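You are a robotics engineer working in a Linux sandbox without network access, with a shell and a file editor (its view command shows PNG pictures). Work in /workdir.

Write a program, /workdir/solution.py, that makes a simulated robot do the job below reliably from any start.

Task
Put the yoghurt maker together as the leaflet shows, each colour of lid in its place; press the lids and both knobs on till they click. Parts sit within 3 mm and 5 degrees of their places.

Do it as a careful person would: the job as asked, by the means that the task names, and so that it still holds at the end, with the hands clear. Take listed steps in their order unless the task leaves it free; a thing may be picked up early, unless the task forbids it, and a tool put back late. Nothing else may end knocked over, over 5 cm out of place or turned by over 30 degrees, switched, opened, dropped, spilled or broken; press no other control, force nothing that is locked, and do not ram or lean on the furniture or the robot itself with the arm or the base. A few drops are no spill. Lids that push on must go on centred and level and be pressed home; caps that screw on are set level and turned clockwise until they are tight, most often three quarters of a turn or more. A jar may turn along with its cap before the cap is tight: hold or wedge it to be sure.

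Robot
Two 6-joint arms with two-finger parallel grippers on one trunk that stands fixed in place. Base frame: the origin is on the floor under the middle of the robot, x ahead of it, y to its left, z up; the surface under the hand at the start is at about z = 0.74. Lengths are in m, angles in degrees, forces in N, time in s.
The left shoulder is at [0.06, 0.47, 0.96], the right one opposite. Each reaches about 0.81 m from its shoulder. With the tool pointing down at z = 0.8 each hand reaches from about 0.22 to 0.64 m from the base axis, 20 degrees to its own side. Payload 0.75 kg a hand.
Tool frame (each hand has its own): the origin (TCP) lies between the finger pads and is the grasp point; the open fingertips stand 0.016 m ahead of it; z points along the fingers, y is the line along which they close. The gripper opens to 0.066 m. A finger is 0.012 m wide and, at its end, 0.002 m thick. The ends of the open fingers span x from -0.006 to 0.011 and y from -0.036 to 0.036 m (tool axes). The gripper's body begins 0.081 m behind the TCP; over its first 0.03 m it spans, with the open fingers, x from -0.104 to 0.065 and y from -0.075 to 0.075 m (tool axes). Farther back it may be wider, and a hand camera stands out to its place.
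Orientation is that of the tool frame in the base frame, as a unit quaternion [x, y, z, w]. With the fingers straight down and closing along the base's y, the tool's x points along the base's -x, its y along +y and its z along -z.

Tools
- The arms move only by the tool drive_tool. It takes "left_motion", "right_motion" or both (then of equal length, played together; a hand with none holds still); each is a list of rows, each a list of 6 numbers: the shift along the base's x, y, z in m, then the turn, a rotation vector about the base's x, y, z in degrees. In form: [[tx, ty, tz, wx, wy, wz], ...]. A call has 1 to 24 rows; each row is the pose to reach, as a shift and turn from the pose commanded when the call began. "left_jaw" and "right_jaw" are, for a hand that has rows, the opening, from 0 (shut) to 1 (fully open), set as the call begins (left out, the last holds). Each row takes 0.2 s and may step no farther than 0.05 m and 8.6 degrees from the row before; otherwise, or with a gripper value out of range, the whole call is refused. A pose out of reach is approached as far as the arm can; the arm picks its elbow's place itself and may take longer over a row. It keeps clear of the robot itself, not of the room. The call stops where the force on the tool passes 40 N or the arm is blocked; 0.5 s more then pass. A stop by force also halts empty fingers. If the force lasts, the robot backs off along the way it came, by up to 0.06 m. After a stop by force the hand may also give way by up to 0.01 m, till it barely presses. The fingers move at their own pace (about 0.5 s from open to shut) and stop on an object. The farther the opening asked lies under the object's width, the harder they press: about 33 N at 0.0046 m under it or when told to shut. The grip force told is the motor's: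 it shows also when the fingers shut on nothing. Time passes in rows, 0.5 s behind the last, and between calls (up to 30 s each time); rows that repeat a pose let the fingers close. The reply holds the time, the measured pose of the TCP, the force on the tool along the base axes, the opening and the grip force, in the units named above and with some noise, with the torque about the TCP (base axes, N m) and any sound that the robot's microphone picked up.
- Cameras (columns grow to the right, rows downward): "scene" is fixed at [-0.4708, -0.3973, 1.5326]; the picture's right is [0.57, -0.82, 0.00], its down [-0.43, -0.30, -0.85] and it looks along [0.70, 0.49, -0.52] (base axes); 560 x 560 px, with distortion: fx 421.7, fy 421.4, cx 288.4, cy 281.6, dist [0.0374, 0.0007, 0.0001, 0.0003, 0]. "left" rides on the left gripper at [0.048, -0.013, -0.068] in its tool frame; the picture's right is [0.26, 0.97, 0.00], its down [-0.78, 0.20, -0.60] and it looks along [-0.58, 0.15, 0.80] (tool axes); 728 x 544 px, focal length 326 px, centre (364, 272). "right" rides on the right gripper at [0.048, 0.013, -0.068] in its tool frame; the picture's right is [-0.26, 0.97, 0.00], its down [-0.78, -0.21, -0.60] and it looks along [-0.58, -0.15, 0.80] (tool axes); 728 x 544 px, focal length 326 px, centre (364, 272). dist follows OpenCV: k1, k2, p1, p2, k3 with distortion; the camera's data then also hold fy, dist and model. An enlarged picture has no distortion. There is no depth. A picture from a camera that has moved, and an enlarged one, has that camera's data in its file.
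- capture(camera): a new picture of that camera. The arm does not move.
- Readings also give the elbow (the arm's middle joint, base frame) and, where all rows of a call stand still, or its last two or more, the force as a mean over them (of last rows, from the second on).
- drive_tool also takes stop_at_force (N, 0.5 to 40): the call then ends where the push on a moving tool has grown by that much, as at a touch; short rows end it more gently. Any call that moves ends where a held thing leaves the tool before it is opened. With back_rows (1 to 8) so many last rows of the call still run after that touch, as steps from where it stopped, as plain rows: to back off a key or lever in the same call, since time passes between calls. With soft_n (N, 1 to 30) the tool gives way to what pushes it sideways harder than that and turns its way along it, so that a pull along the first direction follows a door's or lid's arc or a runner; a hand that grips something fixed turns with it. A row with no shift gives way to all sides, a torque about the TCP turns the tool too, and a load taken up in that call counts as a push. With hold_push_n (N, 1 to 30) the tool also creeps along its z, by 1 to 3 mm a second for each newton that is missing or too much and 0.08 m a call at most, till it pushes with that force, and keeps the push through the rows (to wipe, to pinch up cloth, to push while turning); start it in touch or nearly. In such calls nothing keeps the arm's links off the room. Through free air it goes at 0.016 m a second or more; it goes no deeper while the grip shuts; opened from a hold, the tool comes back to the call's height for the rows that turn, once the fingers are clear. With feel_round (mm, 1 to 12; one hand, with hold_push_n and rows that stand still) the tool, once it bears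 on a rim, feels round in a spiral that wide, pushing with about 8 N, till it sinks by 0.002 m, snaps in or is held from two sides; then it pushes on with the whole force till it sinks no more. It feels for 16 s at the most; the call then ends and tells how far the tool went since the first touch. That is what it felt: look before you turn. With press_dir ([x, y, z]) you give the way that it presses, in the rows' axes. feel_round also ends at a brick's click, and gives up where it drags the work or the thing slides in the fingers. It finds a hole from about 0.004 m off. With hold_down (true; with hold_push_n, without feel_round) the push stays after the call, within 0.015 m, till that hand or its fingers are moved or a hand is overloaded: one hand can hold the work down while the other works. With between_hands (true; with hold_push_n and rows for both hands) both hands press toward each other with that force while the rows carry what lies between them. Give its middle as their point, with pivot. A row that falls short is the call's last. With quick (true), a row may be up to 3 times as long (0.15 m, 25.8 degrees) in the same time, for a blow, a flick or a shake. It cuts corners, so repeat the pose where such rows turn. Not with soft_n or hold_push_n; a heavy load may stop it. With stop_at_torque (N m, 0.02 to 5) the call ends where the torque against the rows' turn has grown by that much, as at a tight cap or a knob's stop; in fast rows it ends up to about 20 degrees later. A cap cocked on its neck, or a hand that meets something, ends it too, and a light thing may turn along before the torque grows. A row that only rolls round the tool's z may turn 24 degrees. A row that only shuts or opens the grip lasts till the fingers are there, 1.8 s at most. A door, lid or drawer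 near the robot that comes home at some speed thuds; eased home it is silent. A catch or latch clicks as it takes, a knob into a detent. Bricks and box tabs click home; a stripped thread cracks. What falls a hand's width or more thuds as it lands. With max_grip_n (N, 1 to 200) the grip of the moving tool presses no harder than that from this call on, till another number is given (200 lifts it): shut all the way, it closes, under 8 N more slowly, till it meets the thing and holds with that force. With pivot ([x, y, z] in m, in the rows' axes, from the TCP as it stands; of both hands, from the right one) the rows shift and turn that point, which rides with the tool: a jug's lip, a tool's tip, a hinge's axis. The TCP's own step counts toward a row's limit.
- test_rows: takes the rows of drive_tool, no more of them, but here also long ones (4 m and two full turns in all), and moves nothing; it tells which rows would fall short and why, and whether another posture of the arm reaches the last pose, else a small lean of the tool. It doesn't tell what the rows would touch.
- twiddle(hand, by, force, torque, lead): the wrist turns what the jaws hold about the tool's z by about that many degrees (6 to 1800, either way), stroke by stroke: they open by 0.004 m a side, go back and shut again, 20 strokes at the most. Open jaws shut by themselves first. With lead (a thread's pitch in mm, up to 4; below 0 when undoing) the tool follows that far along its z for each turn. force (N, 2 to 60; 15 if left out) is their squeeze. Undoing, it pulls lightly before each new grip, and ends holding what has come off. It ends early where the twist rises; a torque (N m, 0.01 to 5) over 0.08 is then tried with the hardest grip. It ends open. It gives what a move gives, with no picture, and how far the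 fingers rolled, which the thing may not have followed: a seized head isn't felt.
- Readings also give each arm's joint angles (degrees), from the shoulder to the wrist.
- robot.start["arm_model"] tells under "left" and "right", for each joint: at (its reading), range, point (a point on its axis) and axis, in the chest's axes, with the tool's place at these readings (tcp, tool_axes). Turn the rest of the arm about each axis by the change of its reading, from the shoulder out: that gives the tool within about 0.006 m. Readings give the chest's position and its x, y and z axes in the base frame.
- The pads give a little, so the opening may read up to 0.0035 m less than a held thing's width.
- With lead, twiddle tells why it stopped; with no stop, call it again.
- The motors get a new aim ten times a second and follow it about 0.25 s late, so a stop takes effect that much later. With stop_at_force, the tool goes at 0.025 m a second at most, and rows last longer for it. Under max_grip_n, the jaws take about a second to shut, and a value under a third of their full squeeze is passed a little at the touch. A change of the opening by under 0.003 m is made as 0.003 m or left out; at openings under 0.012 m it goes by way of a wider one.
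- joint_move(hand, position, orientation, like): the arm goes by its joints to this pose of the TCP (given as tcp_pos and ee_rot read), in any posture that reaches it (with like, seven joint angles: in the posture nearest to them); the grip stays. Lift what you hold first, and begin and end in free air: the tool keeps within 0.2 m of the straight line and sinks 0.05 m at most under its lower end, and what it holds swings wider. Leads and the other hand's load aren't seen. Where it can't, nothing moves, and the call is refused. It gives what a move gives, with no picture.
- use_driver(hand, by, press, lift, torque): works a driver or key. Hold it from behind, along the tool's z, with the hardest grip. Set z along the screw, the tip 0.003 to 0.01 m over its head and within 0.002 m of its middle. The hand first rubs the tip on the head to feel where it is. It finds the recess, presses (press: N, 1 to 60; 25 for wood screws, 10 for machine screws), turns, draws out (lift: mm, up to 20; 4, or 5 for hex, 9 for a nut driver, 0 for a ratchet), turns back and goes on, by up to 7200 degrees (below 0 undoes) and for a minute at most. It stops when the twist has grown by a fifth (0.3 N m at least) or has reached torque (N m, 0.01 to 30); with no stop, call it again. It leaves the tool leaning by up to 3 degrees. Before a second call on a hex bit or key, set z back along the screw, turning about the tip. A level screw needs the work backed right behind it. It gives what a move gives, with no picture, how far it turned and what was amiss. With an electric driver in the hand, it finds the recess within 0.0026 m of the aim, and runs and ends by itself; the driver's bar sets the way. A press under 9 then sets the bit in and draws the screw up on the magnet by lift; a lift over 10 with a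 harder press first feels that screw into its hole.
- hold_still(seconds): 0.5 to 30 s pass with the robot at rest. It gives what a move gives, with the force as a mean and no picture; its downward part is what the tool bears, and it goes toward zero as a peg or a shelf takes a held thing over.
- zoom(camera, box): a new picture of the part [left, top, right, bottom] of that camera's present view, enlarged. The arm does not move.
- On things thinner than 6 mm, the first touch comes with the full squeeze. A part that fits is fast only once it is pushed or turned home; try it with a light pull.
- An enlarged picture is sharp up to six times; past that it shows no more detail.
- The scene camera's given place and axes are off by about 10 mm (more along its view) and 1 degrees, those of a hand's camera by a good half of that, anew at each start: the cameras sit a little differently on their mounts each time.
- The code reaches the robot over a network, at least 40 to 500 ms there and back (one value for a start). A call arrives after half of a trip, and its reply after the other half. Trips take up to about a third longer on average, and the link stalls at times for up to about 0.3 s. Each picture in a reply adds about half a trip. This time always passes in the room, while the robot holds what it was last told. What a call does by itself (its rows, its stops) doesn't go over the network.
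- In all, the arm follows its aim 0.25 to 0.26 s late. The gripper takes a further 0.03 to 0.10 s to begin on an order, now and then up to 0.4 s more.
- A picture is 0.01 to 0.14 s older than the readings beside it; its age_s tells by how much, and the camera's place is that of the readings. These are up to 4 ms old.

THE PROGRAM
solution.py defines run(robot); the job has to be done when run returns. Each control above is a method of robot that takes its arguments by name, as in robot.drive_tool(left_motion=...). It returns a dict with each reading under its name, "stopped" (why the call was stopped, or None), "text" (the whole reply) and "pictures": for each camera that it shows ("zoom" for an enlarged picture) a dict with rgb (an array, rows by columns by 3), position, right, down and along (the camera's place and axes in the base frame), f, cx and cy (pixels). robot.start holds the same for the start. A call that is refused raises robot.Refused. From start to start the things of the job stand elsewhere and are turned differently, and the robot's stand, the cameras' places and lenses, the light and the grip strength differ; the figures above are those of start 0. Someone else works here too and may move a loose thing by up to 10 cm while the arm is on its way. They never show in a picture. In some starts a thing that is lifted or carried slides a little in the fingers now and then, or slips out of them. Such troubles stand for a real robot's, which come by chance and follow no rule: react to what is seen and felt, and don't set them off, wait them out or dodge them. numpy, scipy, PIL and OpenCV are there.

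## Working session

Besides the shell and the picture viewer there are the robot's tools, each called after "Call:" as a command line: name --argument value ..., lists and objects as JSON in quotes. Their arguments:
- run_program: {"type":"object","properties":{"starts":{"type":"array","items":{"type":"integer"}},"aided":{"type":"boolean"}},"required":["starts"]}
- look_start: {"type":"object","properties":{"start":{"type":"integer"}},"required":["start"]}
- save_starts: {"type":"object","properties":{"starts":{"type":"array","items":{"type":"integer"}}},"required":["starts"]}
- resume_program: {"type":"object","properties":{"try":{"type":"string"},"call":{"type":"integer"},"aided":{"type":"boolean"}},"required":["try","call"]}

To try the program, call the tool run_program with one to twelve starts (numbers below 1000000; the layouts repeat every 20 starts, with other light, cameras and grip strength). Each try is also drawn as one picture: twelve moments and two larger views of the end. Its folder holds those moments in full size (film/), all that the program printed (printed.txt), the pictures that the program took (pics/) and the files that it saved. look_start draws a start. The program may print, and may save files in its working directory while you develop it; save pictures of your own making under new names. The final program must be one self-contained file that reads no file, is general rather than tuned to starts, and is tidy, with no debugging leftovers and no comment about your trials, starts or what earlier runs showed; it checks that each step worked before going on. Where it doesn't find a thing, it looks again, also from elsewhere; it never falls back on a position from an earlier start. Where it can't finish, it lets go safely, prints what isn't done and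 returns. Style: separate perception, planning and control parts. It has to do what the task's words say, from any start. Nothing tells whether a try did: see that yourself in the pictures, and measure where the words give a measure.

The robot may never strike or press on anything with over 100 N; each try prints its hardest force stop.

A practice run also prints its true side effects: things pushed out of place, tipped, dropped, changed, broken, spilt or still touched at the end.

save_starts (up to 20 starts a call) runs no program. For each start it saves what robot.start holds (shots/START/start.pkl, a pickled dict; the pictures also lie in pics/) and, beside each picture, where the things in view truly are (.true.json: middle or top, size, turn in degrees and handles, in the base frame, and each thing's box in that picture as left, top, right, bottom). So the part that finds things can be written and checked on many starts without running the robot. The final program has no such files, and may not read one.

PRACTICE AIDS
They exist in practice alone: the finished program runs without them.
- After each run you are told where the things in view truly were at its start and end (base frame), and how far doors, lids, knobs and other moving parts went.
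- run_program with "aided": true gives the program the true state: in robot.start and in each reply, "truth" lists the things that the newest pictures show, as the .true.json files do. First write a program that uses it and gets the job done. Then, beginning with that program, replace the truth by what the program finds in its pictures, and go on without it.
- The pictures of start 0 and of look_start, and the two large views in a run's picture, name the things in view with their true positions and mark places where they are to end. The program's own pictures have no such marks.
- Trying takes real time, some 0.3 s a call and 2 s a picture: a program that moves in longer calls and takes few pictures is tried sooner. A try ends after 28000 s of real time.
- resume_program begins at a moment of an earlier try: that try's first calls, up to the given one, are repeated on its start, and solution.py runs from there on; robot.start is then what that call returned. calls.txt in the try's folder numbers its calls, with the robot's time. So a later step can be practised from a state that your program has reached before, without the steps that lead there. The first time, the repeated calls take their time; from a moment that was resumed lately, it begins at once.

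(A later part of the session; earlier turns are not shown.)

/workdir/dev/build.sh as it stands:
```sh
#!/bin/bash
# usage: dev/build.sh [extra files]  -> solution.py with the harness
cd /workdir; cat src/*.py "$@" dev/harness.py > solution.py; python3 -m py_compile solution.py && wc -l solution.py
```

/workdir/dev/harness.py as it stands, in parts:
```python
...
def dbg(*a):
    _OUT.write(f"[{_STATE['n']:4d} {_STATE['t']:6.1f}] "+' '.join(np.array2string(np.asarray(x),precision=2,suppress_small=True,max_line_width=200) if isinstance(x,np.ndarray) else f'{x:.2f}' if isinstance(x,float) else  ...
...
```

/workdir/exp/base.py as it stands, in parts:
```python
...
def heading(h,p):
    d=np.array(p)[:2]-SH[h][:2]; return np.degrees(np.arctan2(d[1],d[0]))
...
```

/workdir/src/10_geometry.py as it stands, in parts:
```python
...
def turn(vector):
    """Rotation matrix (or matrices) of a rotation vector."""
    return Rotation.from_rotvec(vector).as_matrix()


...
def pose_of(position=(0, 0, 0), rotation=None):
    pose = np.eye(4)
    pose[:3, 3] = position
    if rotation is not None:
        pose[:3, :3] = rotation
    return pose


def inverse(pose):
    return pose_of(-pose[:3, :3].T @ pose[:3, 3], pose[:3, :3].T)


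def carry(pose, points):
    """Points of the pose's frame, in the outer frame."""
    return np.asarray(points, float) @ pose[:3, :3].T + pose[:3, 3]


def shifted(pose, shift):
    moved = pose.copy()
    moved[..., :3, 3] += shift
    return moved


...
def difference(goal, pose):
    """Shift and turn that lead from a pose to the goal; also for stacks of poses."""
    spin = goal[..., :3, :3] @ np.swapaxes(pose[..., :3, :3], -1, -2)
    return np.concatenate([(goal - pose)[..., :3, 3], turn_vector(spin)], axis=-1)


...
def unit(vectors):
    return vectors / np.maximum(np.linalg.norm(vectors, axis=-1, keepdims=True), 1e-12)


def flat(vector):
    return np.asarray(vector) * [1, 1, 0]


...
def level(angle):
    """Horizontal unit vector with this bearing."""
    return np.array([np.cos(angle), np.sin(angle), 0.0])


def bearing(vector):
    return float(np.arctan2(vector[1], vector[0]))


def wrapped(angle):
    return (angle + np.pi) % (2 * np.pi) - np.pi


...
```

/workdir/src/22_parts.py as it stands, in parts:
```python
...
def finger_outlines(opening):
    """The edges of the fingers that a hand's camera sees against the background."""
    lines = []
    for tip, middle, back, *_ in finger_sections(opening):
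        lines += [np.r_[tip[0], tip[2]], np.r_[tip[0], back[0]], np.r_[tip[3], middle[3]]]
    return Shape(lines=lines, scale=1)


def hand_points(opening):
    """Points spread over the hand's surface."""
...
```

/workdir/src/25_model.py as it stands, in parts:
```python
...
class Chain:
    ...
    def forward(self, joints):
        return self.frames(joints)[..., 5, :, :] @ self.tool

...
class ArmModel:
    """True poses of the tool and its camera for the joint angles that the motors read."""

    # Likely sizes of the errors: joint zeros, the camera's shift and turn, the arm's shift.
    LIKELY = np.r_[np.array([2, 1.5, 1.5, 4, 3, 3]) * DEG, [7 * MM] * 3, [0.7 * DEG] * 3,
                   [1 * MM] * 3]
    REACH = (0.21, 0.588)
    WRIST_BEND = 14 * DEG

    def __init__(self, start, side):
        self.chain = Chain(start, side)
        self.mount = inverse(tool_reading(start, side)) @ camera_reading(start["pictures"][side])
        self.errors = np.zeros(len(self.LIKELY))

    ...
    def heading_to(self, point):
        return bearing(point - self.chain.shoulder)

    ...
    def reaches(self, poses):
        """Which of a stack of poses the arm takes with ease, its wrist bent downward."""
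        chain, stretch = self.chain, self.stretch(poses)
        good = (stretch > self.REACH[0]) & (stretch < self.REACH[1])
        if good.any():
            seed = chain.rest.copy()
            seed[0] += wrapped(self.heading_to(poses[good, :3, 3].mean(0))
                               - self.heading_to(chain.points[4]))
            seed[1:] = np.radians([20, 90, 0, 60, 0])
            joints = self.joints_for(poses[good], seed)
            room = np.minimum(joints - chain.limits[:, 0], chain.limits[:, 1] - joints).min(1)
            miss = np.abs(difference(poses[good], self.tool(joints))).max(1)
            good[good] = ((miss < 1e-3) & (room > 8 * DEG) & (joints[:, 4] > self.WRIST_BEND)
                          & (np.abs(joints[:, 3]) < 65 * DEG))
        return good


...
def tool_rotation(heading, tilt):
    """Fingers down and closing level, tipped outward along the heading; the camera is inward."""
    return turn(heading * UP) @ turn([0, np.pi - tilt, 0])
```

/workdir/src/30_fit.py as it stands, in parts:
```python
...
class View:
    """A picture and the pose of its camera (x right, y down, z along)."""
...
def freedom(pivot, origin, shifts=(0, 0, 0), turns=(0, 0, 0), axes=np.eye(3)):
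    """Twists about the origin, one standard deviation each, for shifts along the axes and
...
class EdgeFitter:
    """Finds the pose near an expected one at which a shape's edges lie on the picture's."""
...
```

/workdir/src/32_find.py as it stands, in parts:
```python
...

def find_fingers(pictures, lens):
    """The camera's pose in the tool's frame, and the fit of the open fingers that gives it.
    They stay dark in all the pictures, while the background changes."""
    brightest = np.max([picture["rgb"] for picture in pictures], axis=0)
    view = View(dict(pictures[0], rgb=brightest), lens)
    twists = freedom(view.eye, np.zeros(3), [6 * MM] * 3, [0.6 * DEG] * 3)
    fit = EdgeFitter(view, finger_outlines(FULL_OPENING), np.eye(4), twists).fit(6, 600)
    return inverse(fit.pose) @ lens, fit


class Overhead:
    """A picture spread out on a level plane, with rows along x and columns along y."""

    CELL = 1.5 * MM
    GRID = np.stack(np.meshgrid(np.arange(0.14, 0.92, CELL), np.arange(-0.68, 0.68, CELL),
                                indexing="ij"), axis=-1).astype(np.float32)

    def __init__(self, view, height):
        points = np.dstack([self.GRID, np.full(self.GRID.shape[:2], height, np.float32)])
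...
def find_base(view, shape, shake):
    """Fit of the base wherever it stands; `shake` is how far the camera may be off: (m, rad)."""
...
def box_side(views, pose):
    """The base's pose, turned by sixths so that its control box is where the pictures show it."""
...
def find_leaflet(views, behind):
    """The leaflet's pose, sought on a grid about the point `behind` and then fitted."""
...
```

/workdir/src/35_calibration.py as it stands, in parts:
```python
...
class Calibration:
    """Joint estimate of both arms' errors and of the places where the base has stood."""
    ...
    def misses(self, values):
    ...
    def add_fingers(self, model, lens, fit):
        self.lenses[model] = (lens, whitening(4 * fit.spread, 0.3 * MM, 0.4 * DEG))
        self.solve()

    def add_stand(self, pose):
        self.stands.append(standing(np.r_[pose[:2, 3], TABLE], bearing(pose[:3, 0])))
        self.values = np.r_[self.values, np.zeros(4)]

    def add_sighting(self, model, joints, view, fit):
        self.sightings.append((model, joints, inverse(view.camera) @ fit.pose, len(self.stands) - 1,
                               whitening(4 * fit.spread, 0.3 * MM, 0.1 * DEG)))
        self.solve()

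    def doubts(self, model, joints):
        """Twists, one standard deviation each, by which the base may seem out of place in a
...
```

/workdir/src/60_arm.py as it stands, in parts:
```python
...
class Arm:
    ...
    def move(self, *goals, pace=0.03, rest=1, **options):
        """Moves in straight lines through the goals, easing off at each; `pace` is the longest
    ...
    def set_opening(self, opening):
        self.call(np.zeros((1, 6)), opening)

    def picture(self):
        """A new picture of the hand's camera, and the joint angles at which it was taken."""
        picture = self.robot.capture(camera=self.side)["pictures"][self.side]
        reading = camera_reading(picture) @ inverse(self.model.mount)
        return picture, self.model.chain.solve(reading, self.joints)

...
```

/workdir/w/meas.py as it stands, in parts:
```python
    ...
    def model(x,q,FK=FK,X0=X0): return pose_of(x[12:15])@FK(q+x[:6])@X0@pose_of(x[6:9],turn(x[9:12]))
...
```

View /workdir/w/a.png

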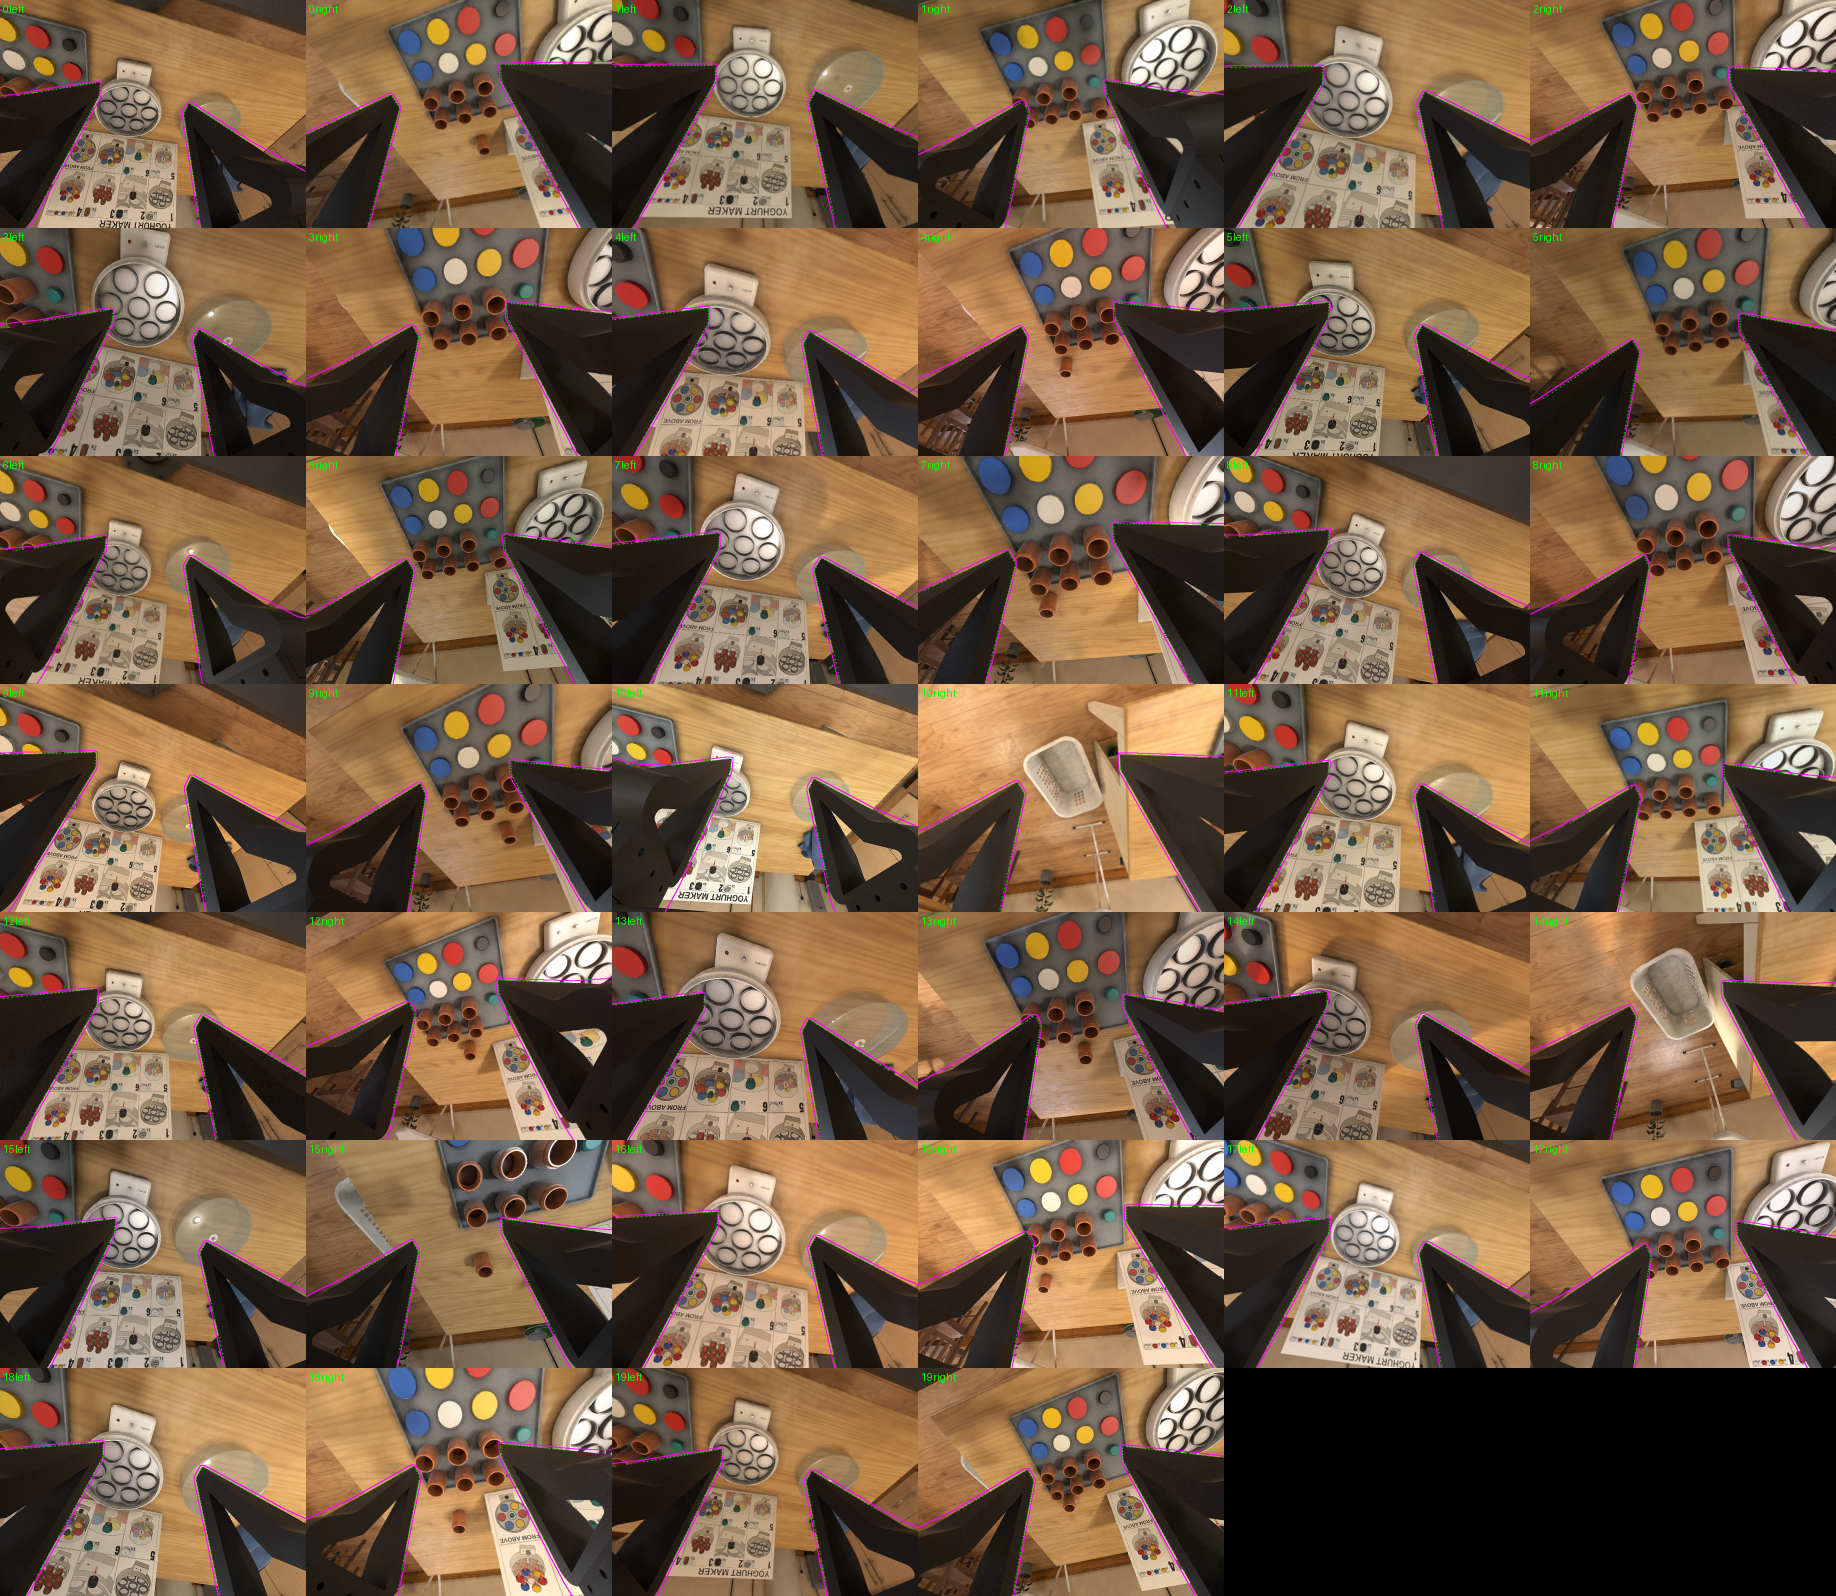

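```bash
cd /workdir && python3 - <<'EOF'
p='src/32_find.py';s=open(p).read()
a=s.index('def find_fingers');b=s.index('class Overhead')
s=s[:a]+'''def find_fingers(picture, lens):
    """The camera's pose in the tool's frame, and the fit of the open fingers that gives it."""
    view = View(picture, lens)
    twists = freedom(view.eye, np.zeros(3), ArmModel.LIKELY[6:9], ArmModel.LIKELY[9:12],
                     lens[:3, :3])
    fit = EdgeFitter(view, finger_outlines(FULL_OPENING), np.eye(4), twists).fit(6, 600)
    return inverse(fit.pose) @ lens, fit


'''+s[b:]
open(p,'w').write(s)
p='src/25_model.py';s=open(p).read()
s=s.replace('''np.r_[np.array([2, 1.5, 1.5, 4, 3, 3]) * DEG, [7 * MM] * 3, [0.7 * DEG] * 3,
                   [1 * MM] * 3]''','''np.r_[np.array([2, 1.5, 1.5, 4, 3, 3]) * DEG, np.array([4, 4, 10]) * MM,
                   [0.6 * DEG] * 3, [1 * MM] * 3]''')
s=s.replace('''            seed = chain.rest.copy()
            seed[0] += wrapped(self.heading_to(poses[good, :3, 3].mean(0))
                               - self.heading_to(chain.points[4]))
            seed[1:] = np.radians([20, 90, 0, 60, 0])
''','''            seed = np.radians([0, 20, 90, 0, 60, 0])
            seed[0] = wrapped(self.heading_to(poses[good, :3, 3].mean(0))
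                              - self.heading_to(chain.forward(seed)[:3, 3]))
''')
open(p,'w').write(s)
EOF
cat > src/40_world.py <<'EOF'
# ---------------------------------------------------------------------------
# Planning: what is known of the table, and how a hand keeps clear of it.
# ---------------------------------------------------------------------------

STAND_FRONT, STAND_TOP = 0.19, 0.84     # the robot's own stand, which overlooks the table


@dataclass(eq=False)
class Part:
    kind: Kind
    pose: np.ndarray
    colour: str = ""

    @property
    def foot(self):
        return self.pose[:3, 3]


@dataclass(eq=False)
class Seat:
    """A place in the finished maker, in the base's frame."""

    name: str
    kind: Kind
    place: np.ndarray
    colour: str = ""
    filled: bool = False


class World:
    """The base, the leaflet, the loose parts, and the seats with what is fitted in them."""

    def __init__(self):
        self.base = None
        self.leaflet = None
        self.loose = []
        self.timer = Seat("timer knob", TIMER_KNOB, SHAFT)
        self.jars = [Seat(f"jar {k + 1}", JAR, socket) for k, socket in enumerate(SOCKETS)]
        self.lids = [Seat(f"{colour} lid on jar {k + 1}", LID, socket + JAR_SHOULDER * UP, colour)
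                     for k, (socket, colour) in enumerate(zip(SOCKETS, LID_COLOURS))]
        self.dome = Seat("dome", DOME, DOME_SEAT)
        self.handle = Seat("dome knob", DOME_KNOB, DOME_SEAT + DOME_TOP * UP)
        self.seats = [self.timer, *self.jars, *self.lids, self.dome, self.handle]

    def foot_of(self, seat):
        return carry(self.base, seat.place)

    def drums(self, without=None):
        """Upright cylinders round everything but one part or seat: x, y, radius and top."""
        bodies = [(part.foot, part.kind) for part in self.loose if part is not without]
        bodies += [(self.foot_of(seat), seat.kind) for seat in self.seats
                   if seat.filled and seat is not without]
        drums = [(*foot[:2], kind.radius, foot[2] + (DOME_TOP if kind is DOME else kind.height))
                 for foot, kind in bodies]
        if self.base is not None:
            drums.append((*self.base[:2, 3], BASE_RADIUS, TABLE + LIP[1]))
            for side in (-1, 1):
                corner = carry(self.base, SHAFT + [0, side * 22 * MM, 0])
                drums.append((*corner[:2], 32 * MM, corner[2]))
        return np.reshape(drums, (-1, 4))

    def clearance(self, points, without=None):
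        """Distance of each point from the nearest thing in the room, the table aside."""
        gaps = np.hypot(np.maximum(points[..., 0] - STAND_FRONT, 0),
                        np.maximum(points[..., 2] - STAND_TOP, 0))
        for x, y, radius, top in self.drums(without):
            beside = np.hypot(points[..., 0] - x, points[..., 1] - y) - radius
            gaps = np.minimum(gaps, np.hypot(np.maximum(beside, 0),
                                             np.maximum(points[..., 2] - top, 0)))
        if self.leaflet is not None:
            up, left, out = np.moveaxis(carry(inverse(self.leaflet), points), -1, 0)
            beyond = [up - LEAFLET_SIZE[0], np.abs(left) - LEAFLET_SIZE[1] / 2, out]
            gaps = np.minimum(gaps, np.linalg.norm(np.maximum(beyond, 0), axis=0))
        return gaps

    def hand_clearance(self, poses, opening, without=None):
        """The least clearance of a hand at each of a stack of poses."""
        local = hand_points(opening)
        points = local @ np.swapaxes(poses[..., :3, :3], -1, -2) + poses[..., None, :3, 3]
        over_table = points[..., local[:, 2] < -20 * MM, 2].min(-1) - TRAY
        return np.minimum(self.clearance(points, without).min(-1), over_table)

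    def top_near(self, point, reach):
        """Height of the highest thing within reach of the point, the leaflet aside."""
        drums = self.drums()
        near = np.linalg.norm(drums[:, :2] - point[:2], axis=1) - drums[:, 2] < reach
        return max(drums[near, 3].max(initial=0), TRAY + 0.01)

    def travel_height(self):
        return max(self.top_near(np.zeros(3), np.inf), TRAY + JAR.height) + 0.03


EOF
cat > src/45_plan.py <<'EOF'
# ---------------------------------------------------------------------------
# Planning: where to look from, and how to come at a part or a seat.
# ---------------------------------------------------------------------------

SIGHT = unit(np.array([-0.3, 0, 0.95]))     # the camera's freest line of sight, in tool axes


def viewpoint(model, world, target, distance, swing=0.0, slant=20 * DEG, roll=0.0, margin=0.04):
    """A pose from which the camera sees the target, as near as can be to the one described: the
    line of sight slants from the vertical, and swings from the arm's own heading."""
    changes = np.array([(farther, lower) for farther in np.arange(0, 0.2, 0.02)
                        for lower in np.arange(-20, 45, 5) * DEG])
    changes = changes[np.argsort(np.hypot(changes[:, 0] / 0.1, changes[:, 1] / (20 * DEG)))]
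    poses = []
    for farther, lower in changes:
        rotation = (tool_rotation(model.heading_to(target) + swing, slant + lower - 18 * DEG)
                    @ turn(roll * SIGHT))
        reach = model.lens()[:3, 3] + (distance + farther) * SIGHT
        poses.append(pose_of(target - rotation @ reach, rotation))
    poses = np.array(poses)
    good = ((poses[:, 2, 3] > world.travel_height() + margin) & model.reaches(poses)
            & (world.hand_clearance(poses, FULL_OPENING) > margin))
    return poses[good][0] if good.any() else None


def rest_pose(model):
    """Beside the work, high and out of the other arm's way."""
    shoulder = model.chain.shoulder
    return pose_of([shoulder[0] + 0.26, 0.87 * shoulder[1], TABLE + 0.22],
                   tool_rotation(-np.sign(shoulder[1]) * 15 * DEG, 0))


EOF
cat > src/70_survey.py <<'EOF'
# ---------------------------------------------------------------------------
# Control: looking round.
# ---------------------------------------------------------------------------


class Failure(Exception):
    """A step that cannot be done."""


class Surveyor:
    """Moves the hands' cameras about to learn the arms' errors and where things are."""

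    # Distance, swing, slant and roll of the views of the base from which an arm is calibrated.
    TOUR = [(0.28, 0, 25, 0), (0.24, 25, 35, -15), (0.20, 20, 15, 20), (0.18, 0, 5, 0),
            (0.20, -25, 20, -15), (0.22, -20, 45, 20), (0.20, 5, 48, -5), (0.17, 0, 28, 0)]
    SPOTS = {"left": [(0.46, 0.08), (0.34, 0.16), (0.46, 0.34), (0.34, 0.40), (0.58, 0.28)],
             "right": [(0.34, -0.10), (0.48, -0.16), (0.66, -0.28), (0.52, -0.38), (0.34, -0.34)]}

    def __init__(self, robot, world):
        self.robot, self.world = robot, world
        self.arms = [Arm(robot, side) for side in ("left", "right")]
        self.calibration = Calibration(arm.model for arm in self.arms)
        self.active = None

    def use(self, arm):
        """Gives the table to this arm."""
        if self.active not in (None, arm):
            self.rest(self.active)
        self.active = arm

    def rest(self, arm):
        arm.move(rest_pose(arm.model), pace=0.04, rest=0)

    def look_at(self, arm, target, distance, *angles):
        """A picture of the target and its joint angles, or None if the arm can't get a view."""
        pose = viewpoint(arm.model, self.world, target, distance, *angles)
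        if pose is None:
            return None
        self.use(arm)
        arm.move(pose, pace=0.04, rest=2)
        return arm.picture()

    def calibrate(self):
        """Learns both arms' errors from the base, and finds the leaflet."""
        for arm in self.arms:
            self.rest(arm)
            self.learn_fingers(arm)
        shots = [(arm, shot) for arm in self.arms for shot in self.tour(arm)]
        views = [arm.view(*shot) for arm, shot in shots]
        self.world.base = box_side(views[:6], self.calibration.base())
        fit = find_leaflet(views, flat(self.world.base[:3, 3]) + [0.16, 0, TABLE])
        dbg('leaflet',fit.support,fit.matched,fit.pose[:3,3]/MM,bearing(fit.pose[:3,0])/DEG)
        if fit.good(0.4, 100):
            self.world.leaflet = fit.pose

    def learn_fingers(self, arm):
        lens, fit = find_fingers(self.robot.start["pictures"][arm.side], arm.model.mount)
        if not fit.good(0.8) or arm.opening < FULL_OPENING - 1 * MM:
            arm.set_opening(FULL_OPENING)
            lens, fit = find_fingers(arm.picture()[0], arm.model.mount)
        if fit.good(0.7):
            self.calibration.add_fingers(arm.model, lens, fit)
            arm.fingers_known = True

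    def tour(self, arm):
        """Looks at the base from all sides; gives the pictures that showed it."""
        shots = []
        for spot in self.SPOTS[arm.side] if self.world.base is None else ():
            shot = self.look_at(arm, np.r_[spot, TABLE], 0.32)
            if shot and self.sight_base(arm, *shot):
                shots.append(shot)
                break
        if self.world.base is None:
            raise Failure("the base was not found")
        for distance, *angles in self.TOUR * 2:
            shot = self.look_at(arm, self.world.base[:3, 3] + 0.04 * UP, distance,
                                *np.radians(angles))
            if shot and self.sight_base(arm, *shot):
                shots.append(shot)
            if len(shots) >= len(self.TOUR):
                break
        if len(shots) < 4:
            raise Failure(f"the {arm.side} camera does not make out the base")
        return shots

    def sight_base(self, arm, picture, joints):
        """Adds a picture of the base to the calibration, and tells whether it showed it."""
        view, calibration, fit = arm.view(picture, joints), self.calibration, None
        if calibration.stands:
            base = calibration.base()
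            twists = np.hstack([1.5 * calibration.doubts(arm.model, joints),
                                freedom(view.eye, base[:3, 3], [1 * MM] * 3, [0.3 * DEG] * 3)])
            fit = EdgeFitter(view, EMPTY_BASE, base, twists).fit(3, 500)
            dbg('sight',arm.side,fit.support,fit.matched,fit.strain,difference(fit.pose,base)/np.repeat([MM,DEG],3))
        if fit is None or not fit.good(0.6, 200):
            learnt = sum(sighting[0] is arm.model for sighting in calibration.sightings) > 1
            fit = find_base(view, EMPTY_BASE, (3 * MM, 1 * DEG) if learnt else (10 * MM, 4 * DEG))
            dbg('find_base',fit and (fit.support,fit.matched,fit.pose[:3,3]))
            if fit is None or not fit.good(0.6, 200):
                return False
            if learnt or not calibration.stands:
                calibration.add_stand(fit.pose)
        calibration.add_sighting(arm.model, joints, view, fit)
        self.world.base = calibration.base()
        self.world.leaflet = pose_of(self.world.base[:3, 3] + [0.11, 0, 0], LEAFLET_LEAN)
        return True


EOF
cat > exp/t1.py <<'EOF'
def run(robot):
    world=World();S=Surveyor(robot,world)
    S.calibrate()
    for arm in S.arms: dbg(arm.side,arm.model.errors/np.r_[[DEG]*6,[MM]*3,[DEG]*3,[MM]*3])
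    r=S.calibration.misses(S.calibration.values);dbg('rms',float(np.sqrt((r**2).mean())),float(np.abs(r).max()))
    mk=[t for t in robot.start['truth'] if t['name']=='yoghurt maker'][0];a=(mk['yaw']+90)*DEG
    dbg('base err',(world.base[:3,3]-np.r_[mk['centre'][:2],.74]-0.022*level(a))/MM,(bearing(world.base[:3,0])-a)/DEG)
    out=[]
    for arm in S.arms[::-1]:
        for spot in S.SPOTS[arm.side]:
            shot=S.look_at(arm,np.r_[spot,TRAY],0.28)
            if shot:
                v=arm.view(*shot);out.append((v.id,v.camera,v.covered));dbg('survey',arm.side,spot,v.eye)
    _pickle.dump((out,world.base,world.leaflet),open('survey.pkl','wb'))
    arm=S.arms[0]
    for k,d in enumerate([(0,0,-30),(10,0,0),(0,0,20),(-5,5,0),(0,0,-15),(3,-3,0)]):
        g=shifted(arm.pose,np.array(d)*MM);arm.move(g,pace=0.012);e=[(carry(g,PINCH)-carry(arm.pose,PINCH))/MM]
        for i in range(4):
            arm.move(g,pace=0.01,rest=0);e.append((carry(g,PINCH)-carry(arm.pose,PINCH))/MM)
        dbg('settle',d,*e)
EOF
dev/build.sh exp/t1.py
```

```text
1217 solution.py
```

Call:
run_program --starts '[0]' --aided true

```text
start 0: the program ran to its end; ended at 137 s after 90 calls; force stops 0; side effects: none; picture: runs/008_start0/film.png
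truly, at the start (base frame, m): yoghurt maker middle [0.461, 0.069, 0.768], turned -89.0 degrees; stoneware jar middle [0.54, -0.24, 0.777], turned 180.0 degrees; stoneware jar middle [0.54, -0.31, 0.777], turned 180.0 degrees; stoneware jar middle [0.47, -0.24, 0.777], turned 180.0 degrees; stoneware jar middle [0.47, -0.31, 0.777], turned 180.0 degrees; stoneware jar middle [0.54, -0.17, 0.777], turned 180.0 degrees; stoneware jar middle [0.47, -0.17, 0.777], turned 180.0 degrees; stoneware jar middle [0.696, -0.214, 0.771], turned -126.0 degrees; yoghurt maker dome middle [0.475, 0.343, 0.775], turned -169.0 degrees; jar lid middle [0.4, -0.24, 0.752], turned 180.0 degrees; jar lid middle [0.33, -0.17, 0.752], turned 180.0 degrees; jar lid middle [0.4, -0.31, 0.752], turned 180.0 degrees; jar lid middle [0.33, -0.24, 0.752], turned 180.0 degrees; jar lid middle [0.4, -0.1, 0.752], turned 180.0 degrees; jar lid middle [0.4, -0.17, 0.752], turned 180.0 degrees; jar lid middle [0.33, -0.31, 0.752], turned 180.0 degrees
truly, at the end (base frame, m): yoghurt maker middle [0.461, 0.069, 0.768], turned -89.0 degrees; stoneware jar middle [0.54, -0.24, 0.777], turned 180.0 degrees; stoneware jar middle [0.54, -0.31, 0.777], turned 180.0 degrees; stoneware jar middle [0.47, -0.24, 0.777], turned 180.0 degrees; stoneware jar middle [0.47, -0.31, 0.777], turned 180.0 degrees; stoneware jar middle [0.54, -0.17, 0.777], turned 180.0 degrees; stoneware jar middle [0.47, -0.17, 0.777], turned 180.0 degrees; stoneware jar middle [0.696, -0.214, 0.771], turned -126.0 degrees; yoghurt maker dome middle [0.475, 0.343, 0.775], turned -169.0 degrees; jar lid middle [0.4, -0.24, 0.752], turned 180.0 degrees; jar lid middle [0.33, -0.17, 0.752], turned 180.0 degrees; jar lid middle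 [0.4, -0.31, 0.752], turned 180.0 degrees; jar lid middle [0.33, -0.24, 0.752], turned 180.0 degrees; jar lid middle [0.4, -0.1, 0.752], turned 180.0 degrees; jar lid middle [0.4, -0.17, 0.752], turned 180.0 degrees; jar lid middle [0.33, -0.31, 0.752], turned 180.0 degrees
```

```bash
cd /workdir && cat runs/008_start0/log.txt
```

```text
[   4   10.1] find_base (0.7550387596899225, 974, array([0.48158422, 0.07234688, 0.73938394]))
[   6   12.2] sight left 0.81 1061 0.32 [-0.68 -0.66  0.2  -0.02  0.09 -0.03]
[   8   16.2] sight left 0.85 1145 0.45 [-0.05 -1.1   0.19 -0.1   0.07 -0.08]
[  10   20.3] sight left 0.87 1239 0.49 [ 0.36 -0.55  0.6  -0.01  0.06  0.02]
[  12   22.5] sight left 0.91 1418 0.35 [-0.14  0.14 -0.12 -0.05 -0.02 -0.01]
[  14   25.1] sight left 0.88 1324 0.25 [ 0.17  0.1  -0.03 -0.03 -0.04  0.02]
[  16   29.0] sight left 0.87 1132 0.70 [ 0.19  0.21 -0.48  0.03 -0.13  0.07]
[  18   33.2] sight left 0.92 1200 0.40 [ 0.18 -0.23  0.03  0.02  0.04  0.  ]
[  21   41.1] sight right 0.59 697 0.62 [ 4.35 -6.11 -4.02 -2.08 -2.28  2.12]
[  21   41.1] find_base (0.5855704697986577, 698, array([0.48752624, 0.06313727, 0.73599545]))
[  23   47.3] sight right 0.64 807 0.62 [ 4.76 -6.29 -5.72 -1.95 -2.41  1.9 ]
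[  25   51.3] sight right 0.65 834 0.76 [-1.4   0.05 -0.09 -0.13  0.15  0.11]
[  27   53.8] sight right 0.74 1066 0.59 [ 0.61  0.14  0.2  -0.11 -0.12  0.  ]
[  29   56.5] sight right 0.69 851 1.09 [ 0.72 -0.02  0.26 -0.   -0.34  0.02]
[  31   60.2] sight right 0.70 875 1.01 [-0.53 -0.11 -0.69 -0.03 -0.12  0.07]
[  33   64.5] sight right 0.73 896 0.78 [-0.32 -0.15 -0.87 -0.11  0.17 -0.  ]
[  35   67.2] sight right 0.75 1023 0.43 [ 0.09  0.01 -0.02  0.08 -0.06 -0.02]
[  37   70.0] sight right 0.59 697 0.60 [-0.37 -0.22  0.2   0.03  0.03 -0.1 ]
[  37   70.0] find_base (0.5954198473282443, 702, array([0.48282358, 0.06953591, 0.74002591]))
[  39   76.3] sight right 0.64 789 0.72 [ 0.32 -0.01  0.44  0.14 -0.04 -0.04]
[  39   76.3] leaflet 0.75 321 [629.49  83.64 740.9 ] -0.39
[  39   76.3] left [-0.02  0.06  0.02  0.04 -0.35 -1.31  5.78 -2.48 -7.58 -0.21  0.27  0.16 -0.01  0.28  0.47]
[  39   76.3] right [-0.91 -0.03 -0.2   2.64  0.18  1.21  6.84  1.57 12.77 -0.14  0.02  0.65  0.01 -0.28  0.81]
[  39   76.3] rms 0.50 2.07
[  39   76.3] base err [ 0.23  0.35 -0.12] -179.64
[  41   84.6] survey right (0.34, -0.1) [ 0.28 -0.17  1.01]
[  43   87.0] survey right (0.48, -0.16) [ 0.4  -0.22  1.01]
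[  45   89.7] survey right (0.66, -0.28) [ 0.55 -0.32  1.  ]
[  47   92.1] survey right (0.52, -0.38) [ 0.43 -0.4   1.01]
[  49   94.6] survey right (0.34, -0.34) [ 0.25 -0.38  1.01]
[  52   99.6] survey left (0.46, 0.08) [0.39 0.14 1.01]
[  54  101.9] survey left (0.34, 0.16) [0.28 0.23 1.01]
[  56  104.7] survey left (0.46, 0.34) [0.37 0.37 1.01]
[  58  107.1] survey left (0.34, 0.4) [0.25 0.42 1.01]
[  60  110.4] survey left (0.58, 0.28) [0.49 0.31 1.01]
[  65  115.4] settle (0, 0, -30) [0.54 1.36 1.7 ] [ 0.36  1.67 -0.5 ] [0.58 0.77 1.69] [ 0.7  -1.43  1.69] [-1.82 -0.81  1.21]
[  70  119.7] settle (10, 0, 0) [-0.31 -0.24 -1.39] [-0.75  0.19 -0.38] [0.84 0.49 0.3 ] [ 0.54 -1.29  0.3 ] [-0.78 -1.39  0.11]
[  75  124.3] settle (0, 0, 20) [-2.36 -0.15  1.31] [-1.45  0.43 -0.68] [ 0.98  1.16 -1.4 ] [-2.   -0.2  -4.89] [-1.6   0.87  0.22]
[  80  128.4] settle (-5, 5, 0) [-0.24  2.2   0.5 ] [-0.39 -0.57  0.49] [-0.07 -3.07  0.18] [ 0.1   0.26 -0.01] [0.07 2.69 0.  ]
[  85  132.7] settle (0, 0, -15) [-0.5   0.45 -2.78] [0.9  0.01 0.4 ] [ 0.42  0.11 -0.1 ] [ 0.07 -1.38 -0.51] [-1.08  0.07  1.2 ]
[  90  136.9] settle (3, -3, 0) [-0.26 -1.61  0.4 ] [ 0.34 -0.21  0.5 ] [-0.2   0.28  1.4 ] [0.32 0.1  1.4 ] [2.11 0.6  1.19]
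[  90  136.9] real 125.91 cpu 25.01
```

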